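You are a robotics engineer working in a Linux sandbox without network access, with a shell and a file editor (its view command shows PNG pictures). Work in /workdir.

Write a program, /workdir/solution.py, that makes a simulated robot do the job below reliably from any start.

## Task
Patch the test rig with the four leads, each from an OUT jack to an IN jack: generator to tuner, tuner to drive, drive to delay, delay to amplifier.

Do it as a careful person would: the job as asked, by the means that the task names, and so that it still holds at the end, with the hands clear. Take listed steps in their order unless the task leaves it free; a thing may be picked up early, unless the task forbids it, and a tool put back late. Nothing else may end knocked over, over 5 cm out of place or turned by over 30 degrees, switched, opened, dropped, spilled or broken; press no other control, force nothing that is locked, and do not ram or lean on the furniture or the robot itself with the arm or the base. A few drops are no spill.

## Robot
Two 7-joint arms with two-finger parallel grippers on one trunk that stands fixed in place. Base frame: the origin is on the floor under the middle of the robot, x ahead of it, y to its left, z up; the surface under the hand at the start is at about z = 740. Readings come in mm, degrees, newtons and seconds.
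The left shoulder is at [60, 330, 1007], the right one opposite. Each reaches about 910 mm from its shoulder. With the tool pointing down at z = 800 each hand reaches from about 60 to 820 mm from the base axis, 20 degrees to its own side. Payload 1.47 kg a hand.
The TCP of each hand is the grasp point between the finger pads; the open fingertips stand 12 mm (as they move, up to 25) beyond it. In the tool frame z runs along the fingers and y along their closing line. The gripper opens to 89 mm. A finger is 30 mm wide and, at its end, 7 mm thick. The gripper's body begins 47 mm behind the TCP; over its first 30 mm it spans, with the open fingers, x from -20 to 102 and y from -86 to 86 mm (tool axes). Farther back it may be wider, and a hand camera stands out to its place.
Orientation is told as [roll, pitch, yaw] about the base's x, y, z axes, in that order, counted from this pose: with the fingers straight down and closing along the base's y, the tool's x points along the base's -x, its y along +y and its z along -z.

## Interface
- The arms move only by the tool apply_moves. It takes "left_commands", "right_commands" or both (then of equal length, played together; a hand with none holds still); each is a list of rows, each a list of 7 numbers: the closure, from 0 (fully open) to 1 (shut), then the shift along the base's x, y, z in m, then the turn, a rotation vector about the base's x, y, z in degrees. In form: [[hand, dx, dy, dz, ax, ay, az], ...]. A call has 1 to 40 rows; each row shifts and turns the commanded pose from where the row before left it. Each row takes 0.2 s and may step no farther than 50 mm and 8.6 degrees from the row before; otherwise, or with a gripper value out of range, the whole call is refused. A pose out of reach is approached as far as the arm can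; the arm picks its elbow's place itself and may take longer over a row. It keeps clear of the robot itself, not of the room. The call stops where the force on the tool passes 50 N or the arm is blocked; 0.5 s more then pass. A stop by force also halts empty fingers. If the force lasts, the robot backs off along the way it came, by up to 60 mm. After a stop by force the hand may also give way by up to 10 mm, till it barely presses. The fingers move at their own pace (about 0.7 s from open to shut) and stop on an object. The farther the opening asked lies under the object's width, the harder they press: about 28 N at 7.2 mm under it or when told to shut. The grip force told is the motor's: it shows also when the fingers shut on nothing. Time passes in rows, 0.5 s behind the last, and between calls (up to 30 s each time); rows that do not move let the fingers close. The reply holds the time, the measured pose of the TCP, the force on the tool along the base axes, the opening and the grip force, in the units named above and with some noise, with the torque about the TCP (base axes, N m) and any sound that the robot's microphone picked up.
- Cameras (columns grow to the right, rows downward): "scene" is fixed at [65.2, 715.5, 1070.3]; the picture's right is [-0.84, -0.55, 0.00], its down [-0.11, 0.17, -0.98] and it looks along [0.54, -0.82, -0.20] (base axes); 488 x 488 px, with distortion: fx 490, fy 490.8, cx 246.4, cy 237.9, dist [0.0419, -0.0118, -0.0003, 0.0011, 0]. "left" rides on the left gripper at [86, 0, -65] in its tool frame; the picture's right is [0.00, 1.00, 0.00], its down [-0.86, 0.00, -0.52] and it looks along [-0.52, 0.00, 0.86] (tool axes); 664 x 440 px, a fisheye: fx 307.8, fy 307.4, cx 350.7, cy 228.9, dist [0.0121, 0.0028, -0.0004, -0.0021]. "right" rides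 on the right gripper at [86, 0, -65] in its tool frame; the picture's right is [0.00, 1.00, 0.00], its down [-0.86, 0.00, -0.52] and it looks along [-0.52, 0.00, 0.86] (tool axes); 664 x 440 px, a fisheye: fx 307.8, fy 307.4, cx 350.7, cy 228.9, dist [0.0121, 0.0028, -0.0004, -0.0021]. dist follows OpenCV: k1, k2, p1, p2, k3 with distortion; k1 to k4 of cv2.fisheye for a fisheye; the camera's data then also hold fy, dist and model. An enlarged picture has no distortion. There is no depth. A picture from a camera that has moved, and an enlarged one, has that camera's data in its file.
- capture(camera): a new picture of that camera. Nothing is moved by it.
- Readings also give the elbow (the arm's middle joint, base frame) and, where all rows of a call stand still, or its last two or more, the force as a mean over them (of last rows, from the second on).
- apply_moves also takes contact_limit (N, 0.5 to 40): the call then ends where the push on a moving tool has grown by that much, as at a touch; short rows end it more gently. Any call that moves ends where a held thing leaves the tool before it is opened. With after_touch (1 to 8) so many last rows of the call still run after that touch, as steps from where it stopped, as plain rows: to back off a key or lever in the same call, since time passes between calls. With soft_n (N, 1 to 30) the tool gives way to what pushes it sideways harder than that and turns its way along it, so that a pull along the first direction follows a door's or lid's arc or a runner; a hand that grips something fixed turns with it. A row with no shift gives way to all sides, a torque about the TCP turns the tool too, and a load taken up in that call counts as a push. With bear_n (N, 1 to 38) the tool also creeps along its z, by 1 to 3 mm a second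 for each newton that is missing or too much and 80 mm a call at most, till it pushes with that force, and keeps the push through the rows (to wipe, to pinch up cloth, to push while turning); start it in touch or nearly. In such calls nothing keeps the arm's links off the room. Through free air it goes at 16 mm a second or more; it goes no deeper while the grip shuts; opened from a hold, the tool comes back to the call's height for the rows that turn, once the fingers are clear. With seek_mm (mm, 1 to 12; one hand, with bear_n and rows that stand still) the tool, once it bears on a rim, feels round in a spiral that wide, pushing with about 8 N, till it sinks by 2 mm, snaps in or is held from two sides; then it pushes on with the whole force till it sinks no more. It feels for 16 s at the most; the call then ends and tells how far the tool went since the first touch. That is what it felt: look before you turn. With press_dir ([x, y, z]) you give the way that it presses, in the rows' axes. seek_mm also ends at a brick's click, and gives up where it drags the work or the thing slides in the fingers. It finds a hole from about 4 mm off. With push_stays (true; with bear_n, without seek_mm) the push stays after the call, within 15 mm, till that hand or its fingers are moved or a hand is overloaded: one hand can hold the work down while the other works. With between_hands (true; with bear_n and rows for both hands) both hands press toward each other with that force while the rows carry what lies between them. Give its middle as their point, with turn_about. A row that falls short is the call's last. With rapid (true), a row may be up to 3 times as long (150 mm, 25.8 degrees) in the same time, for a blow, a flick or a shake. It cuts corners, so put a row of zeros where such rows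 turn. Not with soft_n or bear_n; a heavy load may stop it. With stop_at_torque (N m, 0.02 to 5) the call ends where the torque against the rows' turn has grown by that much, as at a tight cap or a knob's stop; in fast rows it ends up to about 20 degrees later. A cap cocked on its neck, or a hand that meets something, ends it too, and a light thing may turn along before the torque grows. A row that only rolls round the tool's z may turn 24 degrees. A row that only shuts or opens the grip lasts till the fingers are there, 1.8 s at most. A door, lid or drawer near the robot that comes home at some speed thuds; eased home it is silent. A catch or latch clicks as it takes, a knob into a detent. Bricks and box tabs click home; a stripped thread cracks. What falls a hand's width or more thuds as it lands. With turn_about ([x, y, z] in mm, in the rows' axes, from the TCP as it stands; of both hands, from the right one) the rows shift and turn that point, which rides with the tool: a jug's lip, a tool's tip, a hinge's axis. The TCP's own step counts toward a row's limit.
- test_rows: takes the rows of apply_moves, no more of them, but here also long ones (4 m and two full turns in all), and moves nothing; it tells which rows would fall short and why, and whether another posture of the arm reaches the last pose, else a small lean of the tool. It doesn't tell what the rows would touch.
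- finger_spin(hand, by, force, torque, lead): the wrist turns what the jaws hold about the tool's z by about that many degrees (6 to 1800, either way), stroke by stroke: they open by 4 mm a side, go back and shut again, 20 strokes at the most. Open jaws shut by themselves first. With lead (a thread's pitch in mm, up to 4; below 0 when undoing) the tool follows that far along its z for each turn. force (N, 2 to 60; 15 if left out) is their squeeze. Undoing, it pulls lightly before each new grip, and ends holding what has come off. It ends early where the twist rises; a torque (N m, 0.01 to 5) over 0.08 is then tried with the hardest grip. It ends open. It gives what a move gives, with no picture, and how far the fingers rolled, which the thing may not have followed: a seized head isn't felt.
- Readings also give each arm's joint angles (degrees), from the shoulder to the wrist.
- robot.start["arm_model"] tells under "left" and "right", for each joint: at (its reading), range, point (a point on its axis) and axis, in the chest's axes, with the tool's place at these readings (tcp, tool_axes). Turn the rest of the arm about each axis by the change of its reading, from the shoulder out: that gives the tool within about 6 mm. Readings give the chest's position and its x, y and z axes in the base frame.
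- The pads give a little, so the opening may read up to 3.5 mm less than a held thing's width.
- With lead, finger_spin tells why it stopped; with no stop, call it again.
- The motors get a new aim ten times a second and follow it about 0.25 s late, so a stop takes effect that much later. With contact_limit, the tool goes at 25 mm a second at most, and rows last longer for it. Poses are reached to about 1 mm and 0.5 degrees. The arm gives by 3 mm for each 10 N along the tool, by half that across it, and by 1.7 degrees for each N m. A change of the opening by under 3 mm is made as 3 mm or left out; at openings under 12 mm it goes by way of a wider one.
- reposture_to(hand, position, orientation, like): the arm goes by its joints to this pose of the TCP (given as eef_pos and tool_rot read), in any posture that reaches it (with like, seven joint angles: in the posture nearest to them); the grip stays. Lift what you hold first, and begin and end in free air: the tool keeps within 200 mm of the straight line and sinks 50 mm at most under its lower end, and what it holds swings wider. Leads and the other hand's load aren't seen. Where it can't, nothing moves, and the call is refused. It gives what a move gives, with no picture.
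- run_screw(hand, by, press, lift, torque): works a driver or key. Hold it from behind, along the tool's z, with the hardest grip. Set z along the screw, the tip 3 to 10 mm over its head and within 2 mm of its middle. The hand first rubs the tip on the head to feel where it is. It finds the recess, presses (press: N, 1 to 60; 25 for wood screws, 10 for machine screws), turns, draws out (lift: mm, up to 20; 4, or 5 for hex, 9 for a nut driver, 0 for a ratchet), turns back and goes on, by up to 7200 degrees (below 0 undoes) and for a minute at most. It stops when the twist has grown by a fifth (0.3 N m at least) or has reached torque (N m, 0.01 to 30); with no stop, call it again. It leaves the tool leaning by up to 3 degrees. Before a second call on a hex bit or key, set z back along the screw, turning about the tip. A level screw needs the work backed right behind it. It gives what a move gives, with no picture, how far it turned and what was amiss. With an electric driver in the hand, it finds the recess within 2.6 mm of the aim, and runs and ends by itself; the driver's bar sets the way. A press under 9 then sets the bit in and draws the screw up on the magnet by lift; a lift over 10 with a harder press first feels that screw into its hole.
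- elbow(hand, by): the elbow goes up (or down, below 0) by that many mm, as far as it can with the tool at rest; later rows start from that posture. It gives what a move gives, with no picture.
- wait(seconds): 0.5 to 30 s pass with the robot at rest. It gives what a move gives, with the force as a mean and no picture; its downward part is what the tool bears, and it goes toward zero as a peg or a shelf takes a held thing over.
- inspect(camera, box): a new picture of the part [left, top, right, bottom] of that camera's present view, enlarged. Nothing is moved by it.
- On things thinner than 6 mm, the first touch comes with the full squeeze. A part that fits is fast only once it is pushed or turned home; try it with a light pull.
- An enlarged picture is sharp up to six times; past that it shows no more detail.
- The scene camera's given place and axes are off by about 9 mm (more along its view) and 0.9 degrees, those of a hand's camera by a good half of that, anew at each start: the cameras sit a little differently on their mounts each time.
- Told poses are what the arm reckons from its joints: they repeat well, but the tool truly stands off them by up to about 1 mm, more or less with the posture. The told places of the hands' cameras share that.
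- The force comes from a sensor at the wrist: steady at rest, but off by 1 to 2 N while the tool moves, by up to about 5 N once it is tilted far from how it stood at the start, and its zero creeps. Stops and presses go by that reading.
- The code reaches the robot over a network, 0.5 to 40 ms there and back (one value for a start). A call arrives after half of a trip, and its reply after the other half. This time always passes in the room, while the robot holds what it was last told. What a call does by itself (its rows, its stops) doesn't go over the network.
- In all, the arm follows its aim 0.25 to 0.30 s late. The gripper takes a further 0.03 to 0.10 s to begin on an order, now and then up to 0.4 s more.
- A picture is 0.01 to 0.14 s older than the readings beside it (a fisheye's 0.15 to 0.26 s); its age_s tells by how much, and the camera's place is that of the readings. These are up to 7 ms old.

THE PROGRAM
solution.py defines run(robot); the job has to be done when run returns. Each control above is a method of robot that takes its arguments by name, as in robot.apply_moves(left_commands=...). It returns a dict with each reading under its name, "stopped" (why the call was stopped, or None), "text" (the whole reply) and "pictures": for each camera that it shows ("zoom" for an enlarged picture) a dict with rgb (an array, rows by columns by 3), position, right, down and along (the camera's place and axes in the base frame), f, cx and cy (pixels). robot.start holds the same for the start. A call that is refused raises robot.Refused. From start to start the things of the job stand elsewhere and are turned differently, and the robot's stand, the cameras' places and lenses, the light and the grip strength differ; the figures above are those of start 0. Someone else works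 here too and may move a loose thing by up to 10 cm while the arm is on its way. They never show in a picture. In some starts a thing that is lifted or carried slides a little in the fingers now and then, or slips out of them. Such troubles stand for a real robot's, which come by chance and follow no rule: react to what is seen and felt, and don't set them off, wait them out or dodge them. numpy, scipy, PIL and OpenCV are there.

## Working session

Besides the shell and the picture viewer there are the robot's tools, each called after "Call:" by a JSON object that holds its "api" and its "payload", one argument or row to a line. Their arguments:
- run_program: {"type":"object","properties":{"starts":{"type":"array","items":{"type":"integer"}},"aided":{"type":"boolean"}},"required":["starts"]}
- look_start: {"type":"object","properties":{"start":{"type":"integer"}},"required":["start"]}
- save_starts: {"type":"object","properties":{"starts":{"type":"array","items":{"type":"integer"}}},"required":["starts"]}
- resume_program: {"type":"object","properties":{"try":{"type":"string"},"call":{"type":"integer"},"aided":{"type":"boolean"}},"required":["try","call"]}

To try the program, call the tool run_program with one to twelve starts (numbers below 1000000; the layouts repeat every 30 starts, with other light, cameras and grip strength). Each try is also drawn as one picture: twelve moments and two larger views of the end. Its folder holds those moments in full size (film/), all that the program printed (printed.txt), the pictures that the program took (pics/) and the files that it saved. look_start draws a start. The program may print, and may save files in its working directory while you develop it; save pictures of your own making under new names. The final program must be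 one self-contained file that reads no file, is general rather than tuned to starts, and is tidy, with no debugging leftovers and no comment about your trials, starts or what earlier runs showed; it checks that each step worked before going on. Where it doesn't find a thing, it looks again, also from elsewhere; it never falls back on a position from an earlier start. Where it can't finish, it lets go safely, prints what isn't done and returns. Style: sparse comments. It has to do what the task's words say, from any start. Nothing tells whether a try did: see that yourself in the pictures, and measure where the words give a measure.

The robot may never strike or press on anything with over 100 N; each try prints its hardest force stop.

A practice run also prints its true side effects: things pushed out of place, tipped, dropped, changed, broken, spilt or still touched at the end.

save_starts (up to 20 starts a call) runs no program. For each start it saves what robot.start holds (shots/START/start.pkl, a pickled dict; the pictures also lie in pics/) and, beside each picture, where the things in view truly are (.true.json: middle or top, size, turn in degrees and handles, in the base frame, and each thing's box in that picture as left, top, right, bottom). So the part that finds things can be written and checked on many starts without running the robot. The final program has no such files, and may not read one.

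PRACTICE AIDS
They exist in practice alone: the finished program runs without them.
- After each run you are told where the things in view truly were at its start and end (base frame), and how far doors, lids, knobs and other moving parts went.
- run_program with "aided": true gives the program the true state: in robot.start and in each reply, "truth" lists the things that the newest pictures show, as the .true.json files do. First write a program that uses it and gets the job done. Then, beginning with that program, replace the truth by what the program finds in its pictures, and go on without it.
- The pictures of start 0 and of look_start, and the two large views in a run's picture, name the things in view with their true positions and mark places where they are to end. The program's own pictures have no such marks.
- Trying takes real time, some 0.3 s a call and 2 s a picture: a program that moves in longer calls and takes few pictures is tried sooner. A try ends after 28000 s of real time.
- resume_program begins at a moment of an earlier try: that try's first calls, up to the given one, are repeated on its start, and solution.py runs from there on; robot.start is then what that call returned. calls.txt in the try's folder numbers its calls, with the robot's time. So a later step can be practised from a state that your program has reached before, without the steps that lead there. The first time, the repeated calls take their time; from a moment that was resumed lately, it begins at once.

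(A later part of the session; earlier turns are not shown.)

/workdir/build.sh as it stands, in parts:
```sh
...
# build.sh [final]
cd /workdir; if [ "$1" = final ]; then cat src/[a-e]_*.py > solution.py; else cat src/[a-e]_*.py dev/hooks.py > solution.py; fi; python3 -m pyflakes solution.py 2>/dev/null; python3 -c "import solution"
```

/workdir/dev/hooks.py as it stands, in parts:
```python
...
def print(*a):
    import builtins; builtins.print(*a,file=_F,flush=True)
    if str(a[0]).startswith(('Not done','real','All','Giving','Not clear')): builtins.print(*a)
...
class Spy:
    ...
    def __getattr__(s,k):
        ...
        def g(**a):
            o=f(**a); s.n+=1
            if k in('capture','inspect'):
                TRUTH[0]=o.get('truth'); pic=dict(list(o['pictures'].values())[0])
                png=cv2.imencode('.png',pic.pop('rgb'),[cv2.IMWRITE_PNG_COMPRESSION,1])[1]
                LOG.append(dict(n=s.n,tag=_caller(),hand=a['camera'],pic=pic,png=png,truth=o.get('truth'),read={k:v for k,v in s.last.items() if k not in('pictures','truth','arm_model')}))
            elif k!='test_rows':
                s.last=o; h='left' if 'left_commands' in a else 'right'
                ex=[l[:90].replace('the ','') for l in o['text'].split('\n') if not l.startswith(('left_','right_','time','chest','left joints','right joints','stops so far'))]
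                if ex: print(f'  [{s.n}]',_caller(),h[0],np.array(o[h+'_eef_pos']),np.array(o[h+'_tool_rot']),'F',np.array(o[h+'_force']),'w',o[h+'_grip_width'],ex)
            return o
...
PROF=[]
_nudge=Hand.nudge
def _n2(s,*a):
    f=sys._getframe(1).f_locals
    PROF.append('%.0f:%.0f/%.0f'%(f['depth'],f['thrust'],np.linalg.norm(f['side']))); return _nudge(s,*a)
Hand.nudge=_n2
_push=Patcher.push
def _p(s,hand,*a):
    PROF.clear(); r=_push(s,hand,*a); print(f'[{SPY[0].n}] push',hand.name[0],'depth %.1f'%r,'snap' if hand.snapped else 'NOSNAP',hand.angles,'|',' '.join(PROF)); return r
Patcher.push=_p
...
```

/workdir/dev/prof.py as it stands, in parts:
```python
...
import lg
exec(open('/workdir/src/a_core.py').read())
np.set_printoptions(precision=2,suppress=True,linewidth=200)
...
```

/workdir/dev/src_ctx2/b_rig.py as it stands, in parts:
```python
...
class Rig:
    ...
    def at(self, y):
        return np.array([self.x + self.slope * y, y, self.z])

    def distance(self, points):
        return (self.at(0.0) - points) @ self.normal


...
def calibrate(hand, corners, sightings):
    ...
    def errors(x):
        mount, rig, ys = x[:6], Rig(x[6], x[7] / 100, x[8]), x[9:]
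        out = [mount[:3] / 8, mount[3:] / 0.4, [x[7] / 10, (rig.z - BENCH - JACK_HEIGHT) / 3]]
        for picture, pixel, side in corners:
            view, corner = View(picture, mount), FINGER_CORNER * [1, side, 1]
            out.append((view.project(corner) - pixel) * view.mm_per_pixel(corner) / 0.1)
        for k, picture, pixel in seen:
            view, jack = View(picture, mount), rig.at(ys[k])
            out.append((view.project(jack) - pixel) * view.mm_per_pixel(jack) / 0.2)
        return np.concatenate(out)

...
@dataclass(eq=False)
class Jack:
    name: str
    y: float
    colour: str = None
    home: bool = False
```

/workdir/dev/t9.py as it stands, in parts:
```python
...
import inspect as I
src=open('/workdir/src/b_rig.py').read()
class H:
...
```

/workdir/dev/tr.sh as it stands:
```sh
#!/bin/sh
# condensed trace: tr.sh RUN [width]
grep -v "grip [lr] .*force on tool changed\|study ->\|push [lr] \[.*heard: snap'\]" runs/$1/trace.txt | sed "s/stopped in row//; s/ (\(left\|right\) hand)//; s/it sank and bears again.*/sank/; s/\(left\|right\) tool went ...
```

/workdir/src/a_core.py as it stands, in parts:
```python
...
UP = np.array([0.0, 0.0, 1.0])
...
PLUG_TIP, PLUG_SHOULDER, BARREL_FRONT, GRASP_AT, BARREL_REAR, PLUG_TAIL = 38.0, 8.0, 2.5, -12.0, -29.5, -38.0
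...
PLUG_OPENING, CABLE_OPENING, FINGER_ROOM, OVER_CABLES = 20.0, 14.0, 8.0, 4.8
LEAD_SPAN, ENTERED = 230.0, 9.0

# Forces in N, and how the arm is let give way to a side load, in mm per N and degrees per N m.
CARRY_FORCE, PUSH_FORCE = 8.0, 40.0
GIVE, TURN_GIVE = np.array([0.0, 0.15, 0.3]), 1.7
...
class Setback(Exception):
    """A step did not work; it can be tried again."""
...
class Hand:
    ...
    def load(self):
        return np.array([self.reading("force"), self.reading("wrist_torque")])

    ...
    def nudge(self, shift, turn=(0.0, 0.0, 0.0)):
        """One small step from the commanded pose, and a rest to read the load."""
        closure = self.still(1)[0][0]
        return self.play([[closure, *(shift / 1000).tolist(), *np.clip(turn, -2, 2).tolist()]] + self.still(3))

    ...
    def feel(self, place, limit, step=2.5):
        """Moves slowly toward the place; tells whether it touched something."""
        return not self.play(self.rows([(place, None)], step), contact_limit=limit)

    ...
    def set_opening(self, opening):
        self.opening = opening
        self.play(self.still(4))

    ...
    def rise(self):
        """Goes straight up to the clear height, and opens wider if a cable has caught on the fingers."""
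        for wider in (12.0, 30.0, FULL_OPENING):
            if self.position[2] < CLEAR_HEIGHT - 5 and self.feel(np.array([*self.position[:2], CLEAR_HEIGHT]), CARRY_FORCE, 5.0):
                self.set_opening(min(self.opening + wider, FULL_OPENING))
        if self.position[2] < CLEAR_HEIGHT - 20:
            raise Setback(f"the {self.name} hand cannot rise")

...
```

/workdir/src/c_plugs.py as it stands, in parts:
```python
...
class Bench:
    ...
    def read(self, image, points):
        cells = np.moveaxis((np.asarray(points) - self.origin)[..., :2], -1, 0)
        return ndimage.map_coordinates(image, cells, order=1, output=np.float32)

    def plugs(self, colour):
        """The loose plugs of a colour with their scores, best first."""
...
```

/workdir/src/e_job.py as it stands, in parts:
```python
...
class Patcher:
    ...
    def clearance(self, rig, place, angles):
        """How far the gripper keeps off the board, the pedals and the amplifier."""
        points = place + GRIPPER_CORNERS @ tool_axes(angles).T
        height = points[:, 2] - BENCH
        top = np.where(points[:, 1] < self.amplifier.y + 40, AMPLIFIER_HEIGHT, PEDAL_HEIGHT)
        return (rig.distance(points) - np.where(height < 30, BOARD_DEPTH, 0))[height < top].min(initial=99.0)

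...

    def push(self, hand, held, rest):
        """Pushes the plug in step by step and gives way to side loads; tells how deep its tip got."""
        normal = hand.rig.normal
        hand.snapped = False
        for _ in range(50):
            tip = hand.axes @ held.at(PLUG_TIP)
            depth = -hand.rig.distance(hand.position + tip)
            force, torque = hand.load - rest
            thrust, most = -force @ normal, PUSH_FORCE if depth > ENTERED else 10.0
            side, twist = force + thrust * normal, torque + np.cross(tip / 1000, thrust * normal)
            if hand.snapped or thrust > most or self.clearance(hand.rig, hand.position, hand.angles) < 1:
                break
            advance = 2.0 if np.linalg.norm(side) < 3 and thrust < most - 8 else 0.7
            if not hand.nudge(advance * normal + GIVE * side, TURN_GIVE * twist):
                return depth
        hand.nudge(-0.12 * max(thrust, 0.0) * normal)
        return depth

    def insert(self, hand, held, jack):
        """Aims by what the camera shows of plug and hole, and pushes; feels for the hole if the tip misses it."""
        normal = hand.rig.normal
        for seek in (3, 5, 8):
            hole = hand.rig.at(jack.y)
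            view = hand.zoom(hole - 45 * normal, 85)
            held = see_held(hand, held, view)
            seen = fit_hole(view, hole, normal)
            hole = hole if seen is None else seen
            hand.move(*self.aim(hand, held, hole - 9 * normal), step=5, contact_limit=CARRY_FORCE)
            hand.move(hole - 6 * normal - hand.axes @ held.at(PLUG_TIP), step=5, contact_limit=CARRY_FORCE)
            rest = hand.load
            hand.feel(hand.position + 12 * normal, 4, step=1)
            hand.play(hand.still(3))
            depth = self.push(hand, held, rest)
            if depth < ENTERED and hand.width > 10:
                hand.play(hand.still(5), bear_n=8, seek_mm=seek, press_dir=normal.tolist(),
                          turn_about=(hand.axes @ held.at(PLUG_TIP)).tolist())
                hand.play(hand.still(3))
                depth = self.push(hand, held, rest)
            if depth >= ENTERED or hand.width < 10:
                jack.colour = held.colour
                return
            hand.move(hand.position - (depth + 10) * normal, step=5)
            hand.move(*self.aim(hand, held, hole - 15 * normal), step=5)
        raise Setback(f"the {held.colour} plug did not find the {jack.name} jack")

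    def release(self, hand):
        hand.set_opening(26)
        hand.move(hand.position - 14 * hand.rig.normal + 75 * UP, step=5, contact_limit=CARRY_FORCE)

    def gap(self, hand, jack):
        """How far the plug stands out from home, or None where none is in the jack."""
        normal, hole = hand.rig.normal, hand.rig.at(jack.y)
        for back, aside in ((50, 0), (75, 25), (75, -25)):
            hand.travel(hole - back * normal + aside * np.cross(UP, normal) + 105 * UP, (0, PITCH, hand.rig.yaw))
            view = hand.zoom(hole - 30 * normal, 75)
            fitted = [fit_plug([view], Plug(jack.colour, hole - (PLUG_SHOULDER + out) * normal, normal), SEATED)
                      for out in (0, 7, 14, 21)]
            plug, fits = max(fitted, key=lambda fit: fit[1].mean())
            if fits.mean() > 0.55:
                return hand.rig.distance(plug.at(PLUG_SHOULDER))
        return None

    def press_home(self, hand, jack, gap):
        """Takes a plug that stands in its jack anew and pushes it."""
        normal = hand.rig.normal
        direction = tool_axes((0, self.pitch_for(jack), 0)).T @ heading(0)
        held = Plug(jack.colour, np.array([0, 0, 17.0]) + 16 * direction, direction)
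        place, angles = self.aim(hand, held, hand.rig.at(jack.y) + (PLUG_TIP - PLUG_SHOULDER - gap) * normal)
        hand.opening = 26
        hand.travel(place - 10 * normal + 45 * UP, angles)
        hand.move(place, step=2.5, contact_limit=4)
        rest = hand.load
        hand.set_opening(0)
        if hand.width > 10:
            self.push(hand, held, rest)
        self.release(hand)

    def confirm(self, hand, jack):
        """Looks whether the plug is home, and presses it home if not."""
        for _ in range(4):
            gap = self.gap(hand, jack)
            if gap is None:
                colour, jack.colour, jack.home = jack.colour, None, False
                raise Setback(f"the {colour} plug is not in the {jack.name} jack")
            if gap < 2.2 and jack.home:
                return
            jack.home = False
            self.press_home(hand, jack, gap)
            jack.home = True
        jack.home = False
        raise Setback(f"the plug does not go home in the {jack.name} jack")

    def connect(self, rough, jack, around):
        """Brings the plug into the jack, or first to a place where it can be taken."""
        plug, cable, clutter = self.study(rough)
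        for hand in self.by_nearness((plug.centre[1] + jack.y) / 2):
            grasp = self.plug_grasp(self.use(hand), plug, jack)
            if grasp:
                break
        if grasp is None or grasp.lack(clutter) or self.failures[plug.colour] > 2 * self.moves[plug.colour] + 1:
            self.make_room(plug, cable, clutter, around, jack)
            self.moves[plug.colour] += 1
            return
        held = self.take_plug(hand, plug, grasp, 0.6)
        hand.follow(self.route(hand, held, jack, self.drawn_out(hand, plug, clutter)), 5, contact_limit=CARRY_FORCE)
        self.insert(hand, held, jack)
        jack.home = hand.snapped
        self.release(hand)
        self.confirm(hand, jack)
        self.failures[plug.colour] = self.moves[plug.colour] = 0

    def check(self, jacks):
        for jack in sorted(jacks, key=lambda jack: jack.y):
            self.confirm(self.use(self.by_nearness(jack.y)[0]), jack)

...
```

```bash
cd /workdir && python3 - <<'EOF'
p='src/b_rig.py'; s=open(p).read()
s=s.replace("[x[7] / 10,","[x[7] / 0.15,")
s=s.replace('''class Jack:
    name: str
    y: float
    colour: str = None
    home: bool = False
''','''class Jack:
    """Colour is that of the plug in it; gap_limit the widest gap that may be read if that plug is home."""
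    name: str
    y: float
    colour: str = None
    home: bool = False
    gap_limit: float = -np.inf
''')
open(p,'w').write(s)
p='src/a_core.py'; s=open(p).read()
s=s.replace("CARRY_FORCE, PUSH_FORCE = 8.0, 40.0","CARRY_FORCE, PUSH_FORCE = 8.0, 36.0")
s=s.replace("LEAD_SPAN, ENTERED = 230.0, 9.0","LEAD_SPAN, ENTERED, DEEPEST = 230.0, 9.0, 36.0")
open(p,'w').write(s)
p='src/e_job.py'; s=open(p).read()
a=s.index("    def push(self"); b=s.index("    def insert(self")
s=s[:a]+'''    def push(self, hand, held, rest):
        """Pushes the plug in step by step, giving way to side loads, and eases off; tells how deep its tip got."""
        normal, commanded, enough = hand.rig.normal, hand.position, PUSH_FORCE
        hand.snapped = False
        for _ in range(50):
            tip = hand.axes @ held.at(PLUG_TIP)
            depth = -hand.rig.distance(hand.position + tip)
            force, torque = hand.load - rest
            thrust = -force @ normal
            side, twist = force + thrust * normal, torque + np.cross(tip / 1000, thrust * normal)
            if hand.snapped:
                enough = min(enough, thrust + 7)
            most = enough if depth > ENTERED else 10.0
            if thrust > most or depth > DEEPEST or self.clearance(hand.rig, hand.position, hand.angles) < 1:
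                break
            shift = (2.0 if np.linalg.norm(side) < 3 and thrust < most - 8 else 0.9) * normal + GIVE * side
            commanded = commanded + shift
            if not hand.nudge(shift, TURN_GIVE * twist):
                return depth
        hand.nudge(hand.position - commanded)
        return depth

'''+s[b:]
a=s.index("    def release(self"); b=s.index("    def gap(self")
s=s[:a]+'''    def release(self, hand):
        hand.set_opening(26)
        hand.nudge(-6 * hand.rig.normal)
        hand.feel(hand.position - 8 * hand.rig.normal + 40 * UP, CARRY_FORCE, step=5)
        hand.rise()

'''+s[b:]
a=s.index("    def confirm(self"); b=s.index("    def connect(self")
s=s[:a]+'''    def confirm(self, hand, jack):
        """Looks whether the plug is home; presses it if it was not heard to snap, or has come out since."""
        jack.home = False
        for _ in range(3):
            gap = self.gap(hand, jack)
            if gap is None:
                colour, jack.colour, jack.gap_limit = jack.colour, None, -np.inf
                raise Setback(f"the {colour} plug is not in the {jack.name} jack")
            if gap < jack.gap_limit:
                jack.home, jack.gap_limit = True, gap + 2
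                return
            self.press_home(hand, jack, gap)
        raise Setback(f"the plug does not go home in the {jack.name} jack")

'''+s[b:]
s=s.replace('''        if hand.width > 10:
            self.push(hand, held, rest)
        self.release(hand)
''','''        if hand.width > 10:
            self.push(hand, held, rest)
            jack.gap_limit = 6.0
        self.release(hand)
''')
s=s.replace('''        jack.home = hand.snapped
        self.release(hand)
        self.confirm(hand, jack)
        self.failures[plug.colour] = self.moves[plug.colour] = 0
''','''        jack.gap_limit = 4.5 if hand.snapped else -np.inf
        self.release(hand)
        self.check([jack])
        self.failures[plug.colour] = self.moves[plug.colour] = 0
''')
open(p,'w').write(s)
p='dev/hooks.py'; s=open(p).read()
s=s.replace("o=f(**a); s.n+=1\n","""if s.n==850: s.n+=1; raise SystemError('dev call limit')
            o=f(**a); s.n+=1
""")
s=s.replace("""    f=sys._getframe(1).f_locals
    PROF.append('%.0f:%.0f/%.0f'%(f['depth'],f['thrust'],np.linalg.norm(f['side']))); return _nudge(s,*a)""",
"""    f=sys._getframe(1).f_locals
    if 'depth' in f: PROF.append((f['depth'],f['thrust'],np.linalg.norm(f['side']),s.snapped,a[0]))
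    return _nudge(s,*a)""")
s=s.replace("""'|',' '.join(PROF)); return r""","""'n',len(PROF),'peak %.0f side %.0f'%(max([p[1] for p in PROF]+[0]),max([p[2] for p in PROF]+[0])),'snapat',['%.1f'%p[0] for p in PROF if p[3]][:1],'back',PROF[-1][4] if PROF else '','F',(hand.load-a[1])[0],'\\n   PROF',' '.join('%.0f:%.0f/%.0f'%p[:3] for p in PROF)); return r""")
open(p,'w').write(s)
EOF
sed -i 's/\\|study ->/\\|PROF\\|study ->/' dev/tr.sh; cat dev/tr.sh | head -3; ./build.sh
```

```text
#!/bin/sh
# condensed trace: tr.sh RUN [width]
grep -v "grip [lr] .*force on tool changed\|PROF\|study ->\|push [lr] \[.*heard: snap'\]" runs/$1/trace.txt | sed "s/stopped in row//; s/ (\(left\|right\) hand)//; s/it sank and bears again.*/sank/; s/\(left\|right\) tool went since first touch/went/; s/  */ /g; s/ 746.9//g; s/force on tool changed by as much as was asked.*/TOUCH/" | cut -c1-${2:-190}
```

Call:
{"api": "run_program", "payload": {
  "starts": [32,36,37,38,39,40],
  "aided": true
}}

```text
start 32: the program crashed; ended at 471 s after 851 calls; force stops 0; side effects: none; picture: runs/017_start32/film.png
truly, at the start (base frame, mm): red patch lead middle [491.0, 61.0, 743.0]; red plug middle [604.0, 108.0, 747.0], turned -84.0 degrees; red plug middle [612.0, 38.0, 747.0], turned -84.0 degrees; yellow patch lead middle [507.0, -101.0, 743.0]; yellow plug middle [616.0, -43.0, 747.0], turned -78.0 degrees; yellow plug middle [630.0, -112.0, 747.0], turned -78.0 degrees; green patch lead middle [479.0, -200.0, 743.0]; green plug middle [598.0, -166.0, 747.0], turned -90.0 degrees; green plug middle [598.0, -236.0, 747.0], turned -90.0 degrees; purple patch lead middle [424.0, -370.0, 743.0]; purple plug middle [506.0, -277.0, 747.0], turned -57.0 degrees;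 purple plug middle [543.0, -336.0, 747.0], turned -57.0 degrees; cedar brace middle [520.0, 241.0, 745.0], turned 0.0 degrees; cedar brace middle [520.0, 283.0, 745.0], turned 0.0 degrees; cedar brace middle [600.0, 241.0, 745.0], turned 0.0 degrees; cedar brace middle [600.0, 283.0, 745.0], turned 0.0 degrees
truly, at the end (base frame, mm): red patch lead middle [586.0, 20.0, 766.0]; red plug middle [692.0, 120.0, 788.0], turned -90.0 degrees; red plug middle [692.0, -78.0, 788.0], turned -90.0 degrees; yellow patch lead middle [545.0, -114.0, 757.0]; yellow plug middle [615.0, -41.0, 747.0], turned -78.0 degrees; yellow plug middle [692.0, -118.0, 788.0], turned -90.0 degrees; green patch lead middle [479.0, -200.0, 743.0]; green plug middle [598.0, -166.0, 747.0], turned -90.0 degrees; green plug middle [598.0, -235.0, 747.0], turned -90.0 degrees; purple patch lead middle [537.0, -230.0, 759.0]; purple plug middle [692.0, -226.0, 788.0], turned -90.0 degrees; purple plug middle [567.0, -352.0, 747.0], turned -136.0 degrees; finger brace middle [520.0, 365.0, 746.0], turned 0.0 degrees; finger brace middle [520.0, 325.0, 746.0], turned 0.0 degrees; finger brace middle [520.0, 405.0, 746.0], turned 0.0 degrees; cedar brace middle [520.0, 283.0, 745.0], turned 0.0 degrees
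Not done: tuner to drive, drive to delay, delay to amplifier
real 694 calls 852
Traceback (most recent call last):
  File "solution.py", line 1221, in run
    try: _run(SPY[0])
         ~~~~^^^^^^^^
  File "solution.py", line 1125, in run
    Patcher(hands, links).work()
    ~~~~~~~~~~~~~~~~~~~~~~~~~~^^
  File "solution.py", line 1097, in work
    self.step()
    ~~~~~~~~~^^
  File "solution.py", line 1080, in step
    loose = self.overview(shift)
  File "solution.py", line 1181, in w
    r=f(*a,**k); print(f'[{SPY[0].n}]',name,*([_fmt(x) for x in a[1:]] if args else []),'->',_fmt(r)); return r
  File "solution.py", line 761, in overview
    bench = Bench(hand.look(), hand.rig)
                  ~~~~~~~~~^^
  File "solution.py", line 232, in look
    return View(self.robot.capture(camera=self.name)["pictures"][self.name], self.mount)
                ~~~~~~~~~~~~~~~~~~^^^^^^^^^^^^^^^^^^
  File "solution.py", line 1156, in g
    if s.n==850: s.n+=1; raise SystemError('dev call limit')
                         ^^^^^^^^^^^^^^^^^^^^^^^^^^^^^^^^^^^
SystemError: dev call limit

start 36: the program ran to its end; ended at 773 s after 468 calls; force stops 0; side effects: none; picture: runs/017_start36/film.png
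truly, at the start (base frame, mm): red patch lead middle [464.0, 228.0, 743.0]; red plug middle [586.0, 247.0, 747.0], turned -97.0 degrees; red plug middle [577.0, 177.0, 747.0], turned -97.0 degrees; yellow patch lead middle [488.0, 69.0, 743.0]; yellow plug middle [603.0, 114.0, 747.0], turned -85.0 degrees; yellow plug middle [609.0, 45.0, 747.0], turned -85.0 degrees; green patch lead middle [453.0, -81.0, 743.0]; green plug middle [565.0, -30.0, 747.0], turned -82.0 degrees; green plug middle [575.0, -100.0, 747.0], turned -82.0 degrees; purple patch lead middle [518.0, -269.0, 743.0]; purple plug middle [640.0, -257.0, 747.0], turned -101.0 degrees; purple plug middle [628.0, -325.0, 747.0], turned -101.0 degrees; cedar brace middle [520.0, 341.0, 745.0], turned 0.0 degrees; cedar brace middle [520.0, 383.0, 745.0], turned 0.0 degrees; cedar brace middle [600.0, 341.0, 745.0], turned 0.0 degrees; cedar brace middle [600.0, 383.0, 745.0], turned 0.0 degrees
truly, at the end (base frame, mm): red patch lead middle [585.0, 120.0, 767.0]; red plug middle [692.0, 220.0, 788.0], turned -90.0 degrees; red plug middle [692.0, 22.0, 788.0], turned -90.0 degrees; yellow patch lead middle [580.0, 55.0, 764.0]; yellow plug middle [692.0, 130.0, 788.0], turned -90.0 degrees; yellow plug middle [692.0, -18.0, 788.0], turned -90.0 degrees; green patch lead middle [581.0, 4.0, 768.0]; green plug middle [692.0, 90.0, 788.0], turned -90.0 degrees; green plug middle [692.0, -86.0, 788.0], turned -90.0 degrees; purple patch lead middle [577.0, -165.0, 765.0]; purple plug middle [692.0, -126.0, 788.0], turned -90.0 degrees; purple plug middle [692.0, -208.0, 788.0], turned -90.0 degrees; cedar brace middle [520.0, 341.0, 745.0], turned 0.0 degrees; cedar brace middle [520.0, 383.0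, 745.0], turned 0.0 degrees; finger brace middle [520.0, 425.0, 746.0], turned 0.0 degrees; finger brace middle [520.0, 465.0, 746.0], turned 0.0 degrees
All four leads are patched.
real 905 calls 468

start 37: the program ran to its end; ended at 727 s after 450 calls; force stops 0; side effects: none; picture: runs/017_start37/film.png
truly, at the start (base frame, mm): red patch lead middle [515.0, 374.0, 743.0]; red plug middle [633.0, 340.0, 747.0], turned -123.0 degrees; red plug middle [595.0, 281.0, 747.0], turned -123.0 degrees; yellow patch lead middle [485.0, 95.0, 743.0]; yellow plug middle [586.0, 165.0, 747.0], turned -71.0 degrees; yellow plug middle [609.0, 99.0, 747.0], turned -72.0 degrees; green patch lead middle [520.0, -4.0, 743.0]; green plug middle [638.0, 33.0, 747.0], turned -90.0 degrees; green plug middle [638.0, -37.0, 747.0], turned -90.0 degrees; purple patch lead middle [460.0, -189.0, 743.0]; purple plug middle [558.0, -114.0, 747.0], turned -69.0 degrees; purple plug middle [583.0, -179.0, 747.0], turned -69.0 degrees; cedar brace middle [520.0, 441.0, 745.0], turned 0.0 degrees; cedar brace middle [520.0, 483.0, 745.0], turned 0.0 degrees; cedar brace middle [600.0, 441.0, 745.0], turned 0.0 degrees; finger brace middle [520.0, 525.0, 746.0], turned 0.0 degrees
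truly, at the end (base frame, mm): red patch lead middle [585.0, 220.0, 767.0]; red plug middle [692.0, 320.0, 788.0], turned -90.0 degrees; red plug middle [692.0, 122.0, 788.0], turned -90.0 degrees; yellow patch lead middle [580.0, 155.0, 764.0]; yellow plug middle [692.0, 230.0, 788.0], turned -90.0 degrees; yellow plug middle [692.0, 82.0, 788.0], turned -90.0 degrees; green patch lead middle [581.0, 104.0, 768.0]; green plug middle [692.0, 190.0, 788.0], turned -90.0 degrees; green plug middle [692.0, 14.0, 788.0], turned -90.0 degrees; purple patch lead middle [577.0, -66.0, 765.0]; purple plug middle [692.0, -26.0, 788.0], turned -90.0 degrees; purple plug middle [692.0, -108.0, 788.0], turned -90.0 degrees; cedar brace middle [520.0, 441.0, 745.0], turned 0.0 degrees; cedar brace middle [520.0, 483.0, 745.0], turned 0.0 degrees; finger brace middle [520.0, 525.0, 746.0], turned 0.0 degrees; cedar brace middle [600.0, 441.0, 745.0], turned 0.0 degrees
All four leads are patched.
real 888 calls 450

start 38: the program ran to its end; ended at 812 s after 511 calls; force stops 0; side effects: none; picture: runs/017_start38/film.png
truly, at the start (base frame, mm): red patch lead middle [469.0, 258.0, 743.0]; red plug middle [559.0, 343.0, 747.0], turned -62.0 degrees; red plug middle [592.0, 281.0, 747.0], turned -62.0 degrees; yellow patch lead middle [458.0, 153.0, 743.0]; yellow plug middle [580.0, 178.0, 747.0], turned -96.0 degrees; yellow plug middle [572.0, 108.0, 747.0], turned -96.0 degrees; green patch lead middle [497.0, -73.0, 743.0]; green plug middle [595.0, 1.0, 747.0], turned -69.0 degrees; green plug middle [620.0, -63.0, 747.0], turned -70.0 degrees; purple patch lead middle [459.0, -202.0, 743.0]; purple plug middle [572.0, -156.0, 747.0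], turned -81.0 degrees; purple plug middle [577.0, -202.0, 747.0], turned -76.0 degrees; cedar brace middle [520.0, 441.0, 745.0], turned 0.0 degrees; cedar brace middle [600.0, 441.0, 745.0], turned 0.0 degrees; cedar brace middle [520.0, 483.0, 745.0], turned 0.0 degrees; cedar brace middle [600.0, 483.0, 745.0], turned 0.0 degrees
truly, at the end (base frame, mm): red patch lead middle [585.0, 220.0, 767.0]; red plug middle [692.0, 320.0, 788.0], turned -90.0 degrees; red plug middle [692.0, 122.0, 788.0], turned -90.0 degrees; yellow patch lead middle [580.0, 155.0, 764.0]; yellow plug middle [692.0, 230.0, 788.0], turned -90.0 degrees; yellow plug middle [692.0, 82.0, 788.0], turned -90.0 degrees; green patch lead middle [581.0, 104.0, 768.0]; green plug middle [692.0, 190.0, 788.0], turned -90.0 degrees; green plug middle [692.0, 14.0, 788.0], turned -90.0 degrees; purple patch lead middle [577.0, -66.0, 765.0]; purple plug middle [692.0, -26.0, 788.0], turned -90.0 degrees; purple plug middle [692.0, -108.0, 788.0], turned -90.0 degrees; cedar brace middle [520.0, 441.0, 745.0], turned 0.0 degrees; cedar brace middle [600.0, 441.0, 745.0], turned 0.0 degrees; cedar brace middle [520.0, 483.0, 745.0], turned 0.0 degrees; cedar brace middle [600.0, 483.0, 745.0], turned 0.0 degrees
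Not clear: the left hand did not get to [ 420.  350. 1000.]: out of reach
Not done: generator to tuner
real 939 calls 511

start 39: the program ran to its end; ended at 841 s after 510 calls; force stops 0; side effects: none; picture: runs/017_start39/film.png
truly, at the start (base frame, mm): red patch lead middle [486.0, 179.0, 743.0]; red plug middle [608.0, 199.0, 747.0], turned -97.0 degrees; red plug middle [599.0, 130.0, 747.0], turned -97.0 degrees; yellow patch lead middle [454.0, 12.0, 744.0]; yellow plug middle [576.0, 42.0, 747.0], turned -91.0 degrees; yellow plug middle [570.0, -27.0, 747.0], turned -92.0 degrees; green patch lead middle [475.0, -77.0, 743.0]; green plug middle [599.0, -73.0, 747.0], turned -106.0 degrees; green plug middle [580.0, -140.0, 747.0], turned -105.0 degrees; purple patch lead middle [499.0, -338.0, 743.0]; purple plug middle [577.0, -242.0, 747.0], turned -55.0 degrees; purple plug middle [617.0, -299.0, 747.0], turned -55.0 degrees; cedar brace middle [520.0, 341.0, 745.0], turned 0.0 degrees
truly, at the end (base frame, mm): red patch lead middle [585.0, 120.0, 767.0]; red plug middle [692.0, 220.0, 788.0], turned -90.0 degrees; red plug middle [692.0, 22.0, 788.0], turned -90.0 degrees; yellow patch lead middle [580.0, 55.0, 765.0]; yellow plug middle [692.0, 130.0, 788.0], turned -90.0 degrees; yellow plug middle [692.0, -18.0, 788.0], turned -90.0 degrees; green patch lead middle [581.0, 3.0, 769.0]; green plug middle [692.0, 90.0, 788.0], turned -90.0 degrees; green plug middle [692.0, -86.0, 788.0], turned -90.0 degrees; purple patch lead middle [603.0, -127.0, 776.0]; purple plug middle [692.0, -126.0, 788.0], turned -90.0 degrees; purple plug middle [692.0, -208.0, 788.0], turned -90.0 degrees; cedar brace middle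 [520.0, 341.0, 745.0], turned 0.0 degrees; cedar brace middle [520.0, 383.0, 745.0], turned 0.0 degrees; finger brace middle [520.0, 425.0, 746.0], turned 0.0 degrees; finger brace middle [520.0, 465.0, 746.0], turned 0.0 degrees
All four leads are patched.
real 1102 calls 510

start 40: the program ran to its end; ended at 790 s after 469 calls; force stops 0; side effects: none; picture: runs/017_start40/film.png
truly, at the start (base frame, mm): red patch lead middle [472.0, 182.0, 743.0]; red plug middle [566.0, 262.0, 747.0], turned -66.0 degrees; red plug middle [595.0, 198.0, 747.0], turned -66.0 degrees; yellow patch lead middle [485.0, 72.0, 743.0]; yellow plug middle [596.0, 127.0, 747.0], turned -80.0 degrees; yellow plug middle [608.0, 58.0, 747.0], turned -80.0 degrees; green patch lead middle [479.0, -46.0, 743.0]; green plug middle [602.0, -41.0, 747.0], turned -104.0 degrees; green plug middle [585.0, -109.0, 747.0], turned -104.0 degrees; purple patch lead middle [460.0, -239.0, 743.0]; purple plug middle [559.0, -166.0, 747.0], turned -70.0 degrees; purple plug middle [583.0, -232.0, 747.0], turned -70.0 degrees; cedar brace middle [520.0, 391.0, 745.0], turned 0.0 degrees; cedar brace middle [520.0, 433.0, 745.0], turned 0.0 degrees; cedar brace middle [600.0, 391.0, 745.0], turned 0.0 degrees; finger brace middle [520.0, 475.0, 746.0], turned 0.0 degrees
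truly, at the end (base frame, mm): red patch lead middle [584.0, 171.0, 771.0]; red plug middle [692.0, 270.0, 788.0], turned -90.0 degrees; red plug middle [692.0, 72.0, 788.0], turned -90.0 degrees; yellow patch lead middle [580.0, 105.0, 764.0]; yellow plug middle [692.0, 180.0, 788.0], turned -90.0 degrees; yellow plug middle [692.0, 32.0, 788.0], turned -90.0 degrees; green patch lead middle [582.0, 53.0, 767.0]; green plug middle [692.0, 140.0, 788.0], turned -90.0 degrees; green plug middle [692.0, -36.0, 788.0], turned -90.0 degrees; purple patch lead middle [577.0, -116.0, 765.0]; purple plug middle [692.0, -76.0, 788.0], turned -90.0 degrees; purple plug middle [692.0, -158.0, 788.0], turned -90.0 degrees; cedar brace middle [520.0, 391.0, 745.0], turned 0.0 degrees; cedar brace middle [520.0, 433.0, 745.0], turned 0.0 degrees; finger brace middle [520.0, 475.0, 746.0], turned 0.0 degrees; cedar brace middle [600.0, 391.0, 745.0], turned 0.0 degrees
All four leads are patched.
real 949 calls 469
```

```bash
cd /workdir && sh dev/tr.sh 017_start32 170 | grep -v nominal | uniq | head -42; echo ----38; sh dev/tr.sh 017_start38 170 | tail -12; for s in 36 37 38 39 40; do echo --$s; sh dev/tr.sh 017_start$s 150 | grep "carry\|Trying\|NOSNAP\|press_home\|TOUCH" | head -8; done
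```

```text
[31] overview -> p[ 542 -337]y30r40 p[ 504 -279]y30r39 g[ 598 -238]y-5r40 g[ 598 -167]y0r38 y[ 632 -113]y10r40 y[618 -44]y15r40 r[612 36]y5r40 r[604 106]y5r40
[31] choose -> (red[612. 35.8]y5 tuner IN@-79)
[67] push r depth 30.2 snap [-0.6 -8. 0.4] n 19 peak 17 side 2 snapat ['29.5'] back [-6. 1.3 -2.1] F [-3.3 -0.5 -0.5] 
[73] gap r tuner IN@-79 -> 0.7
[78] overview -> p[ 542 -337]y30r40 p[ 504 -279]y30r39 g[ 598 -235]y0r40 g[ 598 -167]y0r40 y[ 630 -113]y10r33 y[616 -44]y15r30 r[604 105]y45r40
[78] choose -> (red[604.5 105.]y45 generator OUT@119)
[117] push l depth 30.6 snap [ 1.7 -11.2 -0.2] n 24 peak 25 side 4 snapat ['30.6'] back [-13.4 -3.2 -7.9] F [-2.5 -0.3 0.8] 
[123] gap l generator OUT@119 -> 0.9
[129] overview -> p[ 542 -338]y30r40 p[ 504 -280]y30r39 g[ 598 -236]y0r40 g[ 598 -168]y0r40 y[ 632 -114]y10r40 y[616 -45]y15r0
[129] choose -> (purple[ 504.4 -280.5]y30 delay OUT@-227)
 [145] insert r [ 647.6 -226.3 807.6] [-0.5 -9.3 0.1] F [ 0. 0.1 -0.4] w 14.0 [' 12: TOUCH
[167] push r depth 30.2 snap [ -0.2 -10.6 0.2] n 21 peak 18 side 3 snapat ['30.0'] back [-7. 0.5 -2.2] F [-0.9 -0.5 -0.3] 
[173] gap r delay OUT@-227 -> 0.9
[178] overview -> p[ 566 -354]y-50r40 g[ 596 -236]y0r22 g[ 598 -166]y0r28 y[ 630 -114]y10r40 y[616 -43]y15r2
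[178] choose -> (purple[ 565.7 -353.6]y-50 amplifier IN@-308)
Trying again: there is no hold on the purple lead
[287] overview -> p[ 568 -355]y-50r40 g[ 598 -239]y-5r23 g[ 598 -168]y0r26 y[ 632 -114]y10r40 y[616 -45]y15r0
[287] choose -> (purple[ 567.7 -355.4]y-50 amplifier IN@-308)
Trying again: there is no hold on the purple lead
[383] overview -> p[ 566 -355]y-50r40 g[ 598 -237]y0r22 g[ 598 -167]y0r26 y[ 632 -113]y10r40 y[616 -44]y15r0
[383] choose -> (purple[ 565.7 -354.6]y-50 amplifier IN@-308)
Trying again: there is no hold on the purple lead
[474] overview -> p[ 568 -355]y-50r40 g[ 598 -236]y0r22 g[ 598 -168]y0r26 y[ 632 -114]y10r40 y[616 -45]y15r0
[474] choose -> (purple[ 567.7 -355.3]y-50 amplifier IN@-308)
Trying again: there is no hold on the purple lead
[573] overview -> p[ 568 -355]y-50r40 g[ 598 -236]y0r20 g[ 598 -168]y0r26 y[ 630 -114]y10r40 y[616 -45]y15r0
[573] choose -> (purple[ 567.7 -355.1]y-50 amplifier IN@-308)
Trying again: there is no hold on the purple lead
[681] overview -> p[ 568 -354]y-50r40 g[ 598 -237]y0r22 g[ 598 -167]y0r28 y[ 632 -115]y10r40 y[618 -44]y15r4
[681] choose -> (yellow[ 631.8 -114.8]y10 tuner OUT@-119)
[719] push r depth 30.9 snap [ -0.6 -10. 0.2] n 22 peak 24 side 3 snapat ['30.2'] back [-9.5 1.9 -4.4] F [-2.7 0. 0.9] 
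[725] gap r tuner OUT@-119 -> 1.0
[730] overview -> p[ 566 -353]y-50r40 g[ 598 -236]y0r20 g[ 598 -166]y0r12 y[616 -41]y15r6
[730] choose -> (yellow[615.6 -40.8]y15 drive IN@29)
 [732] study r [593.1 -51.6 940.7] [-0.1 9.9 -0.1] F [ 0.1 0.3 -0.7] w 88.8 ['right hand out of reach, approached as far as arm can: row 9 (row 9: joint 7 at its en']
 [733] study r [593.4 -51.6 941.3] [-0.2 9.7 -0.1] F [ 0. 0.1 -0.3] w 88.8 ['right hand out of reach, approached as far as arm can: row 1 (row 1: joint 7 at its en']
Trying again: the right hand did not get to [600. -41. 940.]: out of reach
[738] overview -> p[ 568 -355]y-50r40 g[ 598 -236]y0r22 g[ 598 -166]y0r12 y[618 -41]y15r6
[738] choose -> (yellow[617.6 -41.1]y15 drive IN@29)
 [740] study r [592.9 -51.2 942. ] [-0.1 9.7 -0.1] F [ 0.2 -0.3 -0.1] w 88.8 ['right hand out of reach, approached as far as arm can: row 9 (row 9: joint 7 at its en']
 [741] study r [594.3 -51. 942.3] [0. 9.7 0.4] F [ 0.3 0.2 -0.4] w 88.8 ['right hand out of reach, approached as far as arm can: row 1 (row 1: joint 7 at its en']
Trying again: the right hand did not get to [600. -41. 940.]: out of reach
----38
Trying again: the left hand did not get to [650. 320. 893.]: out of reach
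 [506] gap l [649.2 314.8 893.1] [ 2.1 -10.5 1.6] F [-0.8 0.7 0.2] w 25.6 ['left hand out of reach, approached as far as arm can: row 1 (row 1: joint 1, 3, 7 at i']
 [507] gap l [649.1 314.8 893.1] [ 2.1 -10.5 1.6] F [-0.9 0.8 0.2] w 25.6 ['left hand out of reach, approached as far as arm can: row 1 (row 1: joint 1, 3, 7 at i']
Trying again: the left hand did not get to [650. 320. 893.]: out of reach
 [508] gap l [649.1 314.8 893.1] [ 2.1 -10.5 1.6] F [-0.8 0.7 0.1] w 25.6 ['left hand out of reach, approached as far as arm can: row 1 (row 1: joint 1, 3, 7 at i']
 [509] gap l [649.1 314.9 893.1] [ 2.1 -10.5 1.6] F [-0.9 0.8 0.1] w 25.6 ['left hand out of reach, approached as far as arm can: row 1 (row 1: joint 1, 3, 7 at i']
Trying again: the left hand did not get to [650. 320. 893.]: out of reach
 [510] park l [581.4 324. 923.7] [ 2. -7.6 1.7] F [-0.8 0.4 0.1] w 25.6 ['left hand out of reach, approached as far as arm can: row 2 (row 2: joint 1, 3, 7 at i']
 [511] park l [549. 327.2 939. ] [ 2.1 -6.1 1.6] F [-0.5 0.7 0.2] w 25.6 ['left hand out of reach, approached as far as arm can: row 2 (row 2: joint 1, 3, 7 at i']
Not clear: the left hand did not get to [ 420. 350. 1000.]: out of reach
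Not done: generator to tuner
real 939 calls 511
--36
 [96] insert l [648.4 129.8 809.4] [ 0. -6.8 0.1] F [ 0. -0.2 -0.3] w 13.7 [' 11: TOUCH
[175] push l depth 35.0 NOSNAP [ 0.2 -12.1 0.7] n 25 peak 25 side 4 snapat [] back [-11.5 -4.5 -4.9] F [-2.9 1.1 -0.5] 
[201] press_home l tuner IN@23 3.9 -> None
--37
--38
Trying again: the left hand did not get to [650. 320. 893.]: out of reach
Trying again: the left hand did not get to [650. 320. 893.]: out of reach
Trying again: the left hand did not get to [650. 320. 893.]: out of reach
Trying again: the left hand did not get to [650. 320. 893.]: out of reach
Trying again: the left hand did not get to [650. 320. 893.]: out of reach
Trying again: the left hand did not get to [650. 320. 893.]: out of reach
Trying again: the left hand did not get to [650. 320. 893.]: out of reach
Trying again: the left hand did not get to [650. 320. 893.]: out of reach
--39
[285] carry l yellow[600.3 72.5]y31 along -8 G[593.5 68.4]y31o20 lift 0.0 to G[618.7 80.6]y30o0
[411] carry r green[ 580.9 -134.2]y-64 along 8 G[ 584.4 -141.4]y-64o20 lift 4.8 to G[620.5 -78.2]y-30o0
 [419] let_go r [620.3 -79.2 769.7] [ -0.3 0. -29.8] F [ 0.5 -1. 0.8] w 13.5 [' 11: TOUCH
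[433] carry r green[615.9 -79.]y-40 along 8 G[622. -84.2]y-40o20 lift 4.8 to G[ 620.4 -130.9]y-30o0
 [441] let_go r [ 620.3 -130.8 789.2] [ -0.1 0.1 -30.4] F [-1.7 0.1 1.2] w 13.5 [' 6: TOUCH
--40
[272] push r depth 34.7 NOSNAP [-0.8 -9.7 -0.4] n 23 peak 22 side 4 snapat [] back [-10. 4.7 -4.3] F [-0.5 0.1 -1.5] 
[297] press_home r delay OUT@-76 2.5 -> None
```

```bash
cd /workdir && grep -h -B3 -A1 "NOSNAP" runs/017_start36/trace.txt runs/017_start40/trace.txt | cut -c1-330; grep -h -B3 "press_home" runs/017_start36/trace.txt runs/017_start40/trace.txt | cut -c1-300; python3 - <<'EOF'
import pickle,numpy as np
np.set_printoptions(precision=0,suppress=True,linewidth=200)
for r,h in (('017_start32','right'),('017_start38','left')):
    d=pickle.load(open(f'runs/{r}/log.pkl','rb')); print(r)
    for e in [e for e in d['log'] if e['hand']==h and e['tag'] in('overview','study','gap','take_plug')][:26]:
        R=e['read']; print(e['n'],e['tag'][:5],np.array(R[h+'_eef_pos']),np.array(R[h+'_tool_rot'])[1:],np.array(R[h+'_joint angles']),np.array(R[h+'_elbow']))
s=pickle.load(open('shots/0/start.pkl','rb')); 
for h in('left','right'): print(h,[j['range'] for j in s['arm_model'][h]['joints']] if 'joints' in s['arm_model'][h] else s['arm_model'][h].keys())
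EOF
```

```text
  [141] grip l [561.8 179.3 767.6] [ -0.1 -10.3  -7.4] F [-0.2 -0.2  0.2] w 19.6 ['stopped in row 25 (left hand): force on tool changed by as much as was asked; ']
   true-nominal tip [ 0.2  0.4 -0.1] yaw 0.0 tilt 90 w 14.0
   seen-nominal tip [ 0.1 -0.2  0. ] dir [-0.2  0.2] [0.64, 0.64]
[175] push l depth 35.0 NOSNAP [  0.2 -12.1   0.7] n 25 peak 25 side 4 snapat [] back [-11.5  -4.5  -4.9] F [-2.9  1.1 -0.5] 
   PROF 6:0/0 8:1/0 10:3/1 10:4/1 11:8/2 14:6/1 16:6/1 17:7/1 17:10/2 18:15/4 18:15/3 18:14/1 19:19/3 19:19/2 20:21/4 20:22/3 21:23/3 24:20/2 25:21/3 26:21/3 27:25/4 27:25/3 33:17/1 34:18/1 35:21/0
--
  [240] grip r [ 545.2 -172.4  767.5] [-0.2 -9.9 20.1] F [0.  0.2 1. ] w 19.6 ['stopped in row 25 (right hand): force on tool changed by as much as was asked; the']
   true-nominal tip [-0.1 -0.9  0.6] yaw 0.0 tilt 90 w 14.0
   seen-nominal tip [ 0.8 -0.2  0.5] dir [0.1 0.7] [0.56, 0.57]
[272] push r depth 34.7 NOSNAP [-0.8 -9.7 -0.4] n 23 peak 22 side 4 snapat [] back [-10.    4.7  -4.3] F [-0.5  0.1 -1.5] 
   PROF 7:-0/1 8:0/0 11:0/1 11:2/1 12:4/2 14:6/2 16:6/2 17:6/1 19:6/1 19:10/3 20:14/4 20:12/2 20:16/3 20:18/3 21:17/2 21:21/3 24:18/3 24:21/3 26:22/4 29:18/1 31:17/1 33:17/1 35:17/1
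  [191] push l [669.8  21.7 804.4] [  0.  -10.    0.4] F [-14.9   1.3   0.1] w 14.0 ['heard: snap']
[197] push l depth 28.2 snap [ -0.7 -10.6   0.5] n 13 peak 22 side 4 snapat ['27.0'] back [-11.9  -3.7  -5.7] F [ 1.6 -0.6  0.3] 
   PROF 26:0/0 26:3/1 26:9/4 26:11/4 26:10/1 26:16/3 26:15/3 27:15/2 27:17/3 27:17/1 28:17/2 28:20/2 28:22/4
[201] press_home l tuner IN@23 3.9 -> None
--
  [287] push r [672.3 -74.9 804.9] [-0.4 -9.7 -0.4] F [-17.6  -2.1   2.8] w 14.0 ['heard: snap']
[293] push r depth 29.4 snap [ -0.8 -10.5  -0.5] n 12 peak 24 side 4 snapat ['29.0'] back [-12.1   3.6  -5. ] F [-2.2 -1.8  0.3] 
   PROF 27:1/0 27:6/3 27:10/4 27:12/3 27:14/4 27:15/3 29:18/4 29:17/2 29:17/1 29:20/2 29:21/2 29:24/4
[297] press_home r delay OUT@-76 2.5 -> None
017_start32
28 overv [ 539. -140. 1000.] [10. -0.] [-103.  -47.   93.   87.   46.  100.  171.] [ 161. -131. 1204.]
37 take_ [594.  35. 828.] [-10.   6.] [-95. -75.  98.  86.  75.  73. 174.] [ 135.  -50. 1076.]
73 gap [650. -78. 893.] [-10.   0.] [-105.  -70.   93.   86.   71.   79.  170.] [ 184.  -78. 1106.]
75 overv [ 540. -140. 1000.] [10. -0.] [-104.  -55.   85.   86.   53.  106.  167.] [ 167. -110. 1177.]
126 overv [ 540. -140. 1000.] [10.  0.] [-104.  -54.   86.   86.   52.  105.  167.] [ 167. -113. 1180.]
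132 study [ 514. -280.  940.] [10. -0.] [-103.  -54.   84.  108.   49.   92.  149.] [ 165. -115. 1185.]
135 take_ [ 492. -287.  828.] [-10.  33.] [-90. -49.  90. 137.  71.  58. 103.] [ 112. -108. 1199.]
173 gap [ 650. -227.  893.] [-10.  -0.] [-111.  -59.   97.   99.   65.   70.  154.] [ 200. -110. 1152.]
175 overv [ 541. -141. 1001.] [10.  0.] [-104.  -50.   91.   86.   48.  102.  169.] [ 164. -124. 1195.]
181 study [ 577. -354.  940.] [10.  0.] [-126.  -46.  101.   94.   41.   88.  149.] [ 230. -184. 1203.]
284 overv [ 540. -140.  999.] [10. -0.] [-104.  -47.   93.   87.   46.  100.  171.] [ 162. -131. 1204.]
290 study [ 578. -356.  941.] [10.  0.] [-127.  -44.  104.   94.   38.   87.  151.] [ 228. -193. 1211.]
380 overv [ 540. -140. 1000.] [10. -0.] [-104.  -44.   96.   87.   43.   98.  173.] [ 161. -140. 1212.]
386 study [ 576. -354.  940.] [10.  0.] [-127.  -40.  106.   95.   35.   84.  153.] [ 222. -201. 1221.]
471 overv [ 540. -140. 1000.] [10.  0.] [-104.  -44.   96.   87.   42.   97.  173.] [ 159. -141. 1215.]
477 study [ 578. -355.  940.] [10. -0.] [-128.  -40.  108.   94.   34.   84.  154.] [ 223. -205. 1222.]
570 overv [ 540. -140. 1000.] [10. -0.] [-104.  -43.   98.   87.   41.   97.  174.] [ 160. -145. 1217.]
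576 study [ 578. -355.  940.] [10.  0.] [-128.  -42.  106.   94.   36.   86.  152.] [ 226. -199. 1216.]
678 overv [ 540. -141. 1000.] [10.  0.] [-104.  -42.   99.   87.   40.   97.  174.] [ 161. -147. 1219.]
684 study [ 600. -115.  941.] [10.  0.] [-118.  -52.  108.   74.   48.   96.  175.] [ 219. -140. 1172.]
687 take_ [ 613. -116.  827.] [-10.  12.] [-102.  -56.  110.  103.   63.   57.  153.] [ 163.  -95. 1158.]
725 gap [ 650. -119.  892.] [-10.   0.] [-107.  -57.  104.   92.   58.   67.  169.] [ 183. -104. 1156.]
727 overv [ 540. -140. 1000.] [10.  0.] [-104.  -44.   96.   87.   42.   98.  173.] [ 160. -141. 1215.]
735 overv [ 539. -140. 1001.] [10.  0.] [-113.  -81.   60.   83.   80.  130.  157.] [ 213.  -84. 1077.]
743 overv [ 539. -140. 1000.] [10.  0.] [-112.  -80.   62.   84.   78.  128.  158.] [ 208.  -83. 1081.]
749 study [ 576. -353.  940.] [10. -0.] [-129.  -82.   70.   91.   74.  117.  134.] [ 280. -139. 1066.]
017_start38
31 overv [ 540.  140. 1000.] [10.  0.] [  50.   19.  -37.   90.   14.   85. -168.] [ 171.  246. 1270.]
33 study [584. 108. 940.] [10.  0.] [  47.   33.  -35.   81.   21.   82. -170.] [ 215.  208. 1230.]
36 take_ [555. 110. 828.] [-10.  -6.] [  56.   22.  -32.  120.   15.   32. -171.] [ 167.  219. 1262.]
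74 gap [650.  82. 893.] [-10.   0.] [  34.   30.  -13.   91.    3.   50. -158.] [ 226.  230. 1233.]
80 overv [541. 140. 999.] [10. -0.] [  32.   16.  -15.   90.    8.   84. -164.] [ 179.  270. 1273.]
82 study [591. 184. 940.] [10.  0.] [  27.   26.  -16.   87.    9.   78. -170.] [ 220.  265. 1250.]
85 take_ [569. 174. 828.] [-10.  34.] [  41.   20.  -22.  119.   -1.   36. -126.] [ 184.  249. 1265.]
121 gap [649. 230. 892.] [-10.   0.] [   6.   22.    4.  104.   -5.   45. -167.] [ 217.  309. 1259.]
127 overv [ 540.  140. 1000.] [10.  0.] [  29.   16.  -10.   90.    6.   84. -162.] [ 179.  275. 1274.]
129 study [600. 280. 941.] [10.  0.] [   5.   23.    0.   89.    1.   78. -175.] [ 224.  316. 1255.]
132 take_ [577. 272. 827.] [-10.  28.] [  12.   16.   -4.  124.  -10.   32. -136.] [ 189.  307. 1274.]
173 gap [650. 123. 893.] [-10.   0.] [  14.   27.    8.   96.  -10.   48. -154.] [ 234.  281. 1244.]
179 overv [ 541.  140. 1000.] [10.  0.] [  29.   16.  -10.   90.    6.   84. -162.] [ 180.  275. 1274.]
181 study [568. 339. 941.] [10. -0.] [ -25.   18.   27.   99.   -8.   75. -175.] [ 194.  365. 1271.]
184 take_ [554. 323. 827.] [-10.  68.] [-15.  15.  19. 125. -22.  40. -92.] [ 185.  346. 1277.]
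223 gap [649. 320. 894.] [-10.   0.] [ -28.   24.   32.  106.  -18.   45. -167.] [ 212.  379. 1258.]
229 overv [ 540.  140. 1000.] [10.  0.] [-115.  -25.  123.   89.   22.   88. -174.] [ 164.  212. 1260.]
236 take_ [581.  -3. 827.] [-10.  21.] [-110.  -42.  137.   96.   26.   48. -140.] [ 172.  131. 1198.]
274 gap [650. 190. 893.] [-10.   0.] [-144.  -26.  154.  101.   12.   46. -173.] [ 210.  248. 1251.]
280 overv [ 539.  140. 1000.] [10. -0.] [-123.  -21.  134.   90.   17.   86. -170.] [ 167.  233. 1267.]
322 gap [649.  15. 893.] [-10.   0.] [-124.  -42.  143.   80.   23.   57. -163.] [ 215.  160. 1196.]
328 overv [ 540.  140. 1000.] [10.  0.] [-120.  -22.  130.   89.   19.   86. -172.] [ 166.  225. 1265.]
383 overv [ 541.  140. 1000.] [10. -0.] [-118.  -24.  127.   89.   20.   87. -173.] [ 165.  219. 1262.]
437 gap [650.  14. 893.] [-10.   0.] [-120.  -45.  136.   79.   30.   59. -166.] [ 208.  146. 1188.]
439 gap [650.  83. 894.] [-10.   0.] [-121.  -39.  135.   90.   28.   54. -173.] [ 202.  169. 1213.]
441 gap [650. 122. 893.] [-10.   0.] [-124.  -35.  136.   95.   26.   51. -175.] [ 201.  187. 1226.]
left dict_keys(['at', 'range', 'point', 'axis', 'slides', 'tcp', 'tool_axes'])
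right dict_keys(['at', 'range', 'point', 'axis', 'slides', 'tcp', 'tool_axes'])
```

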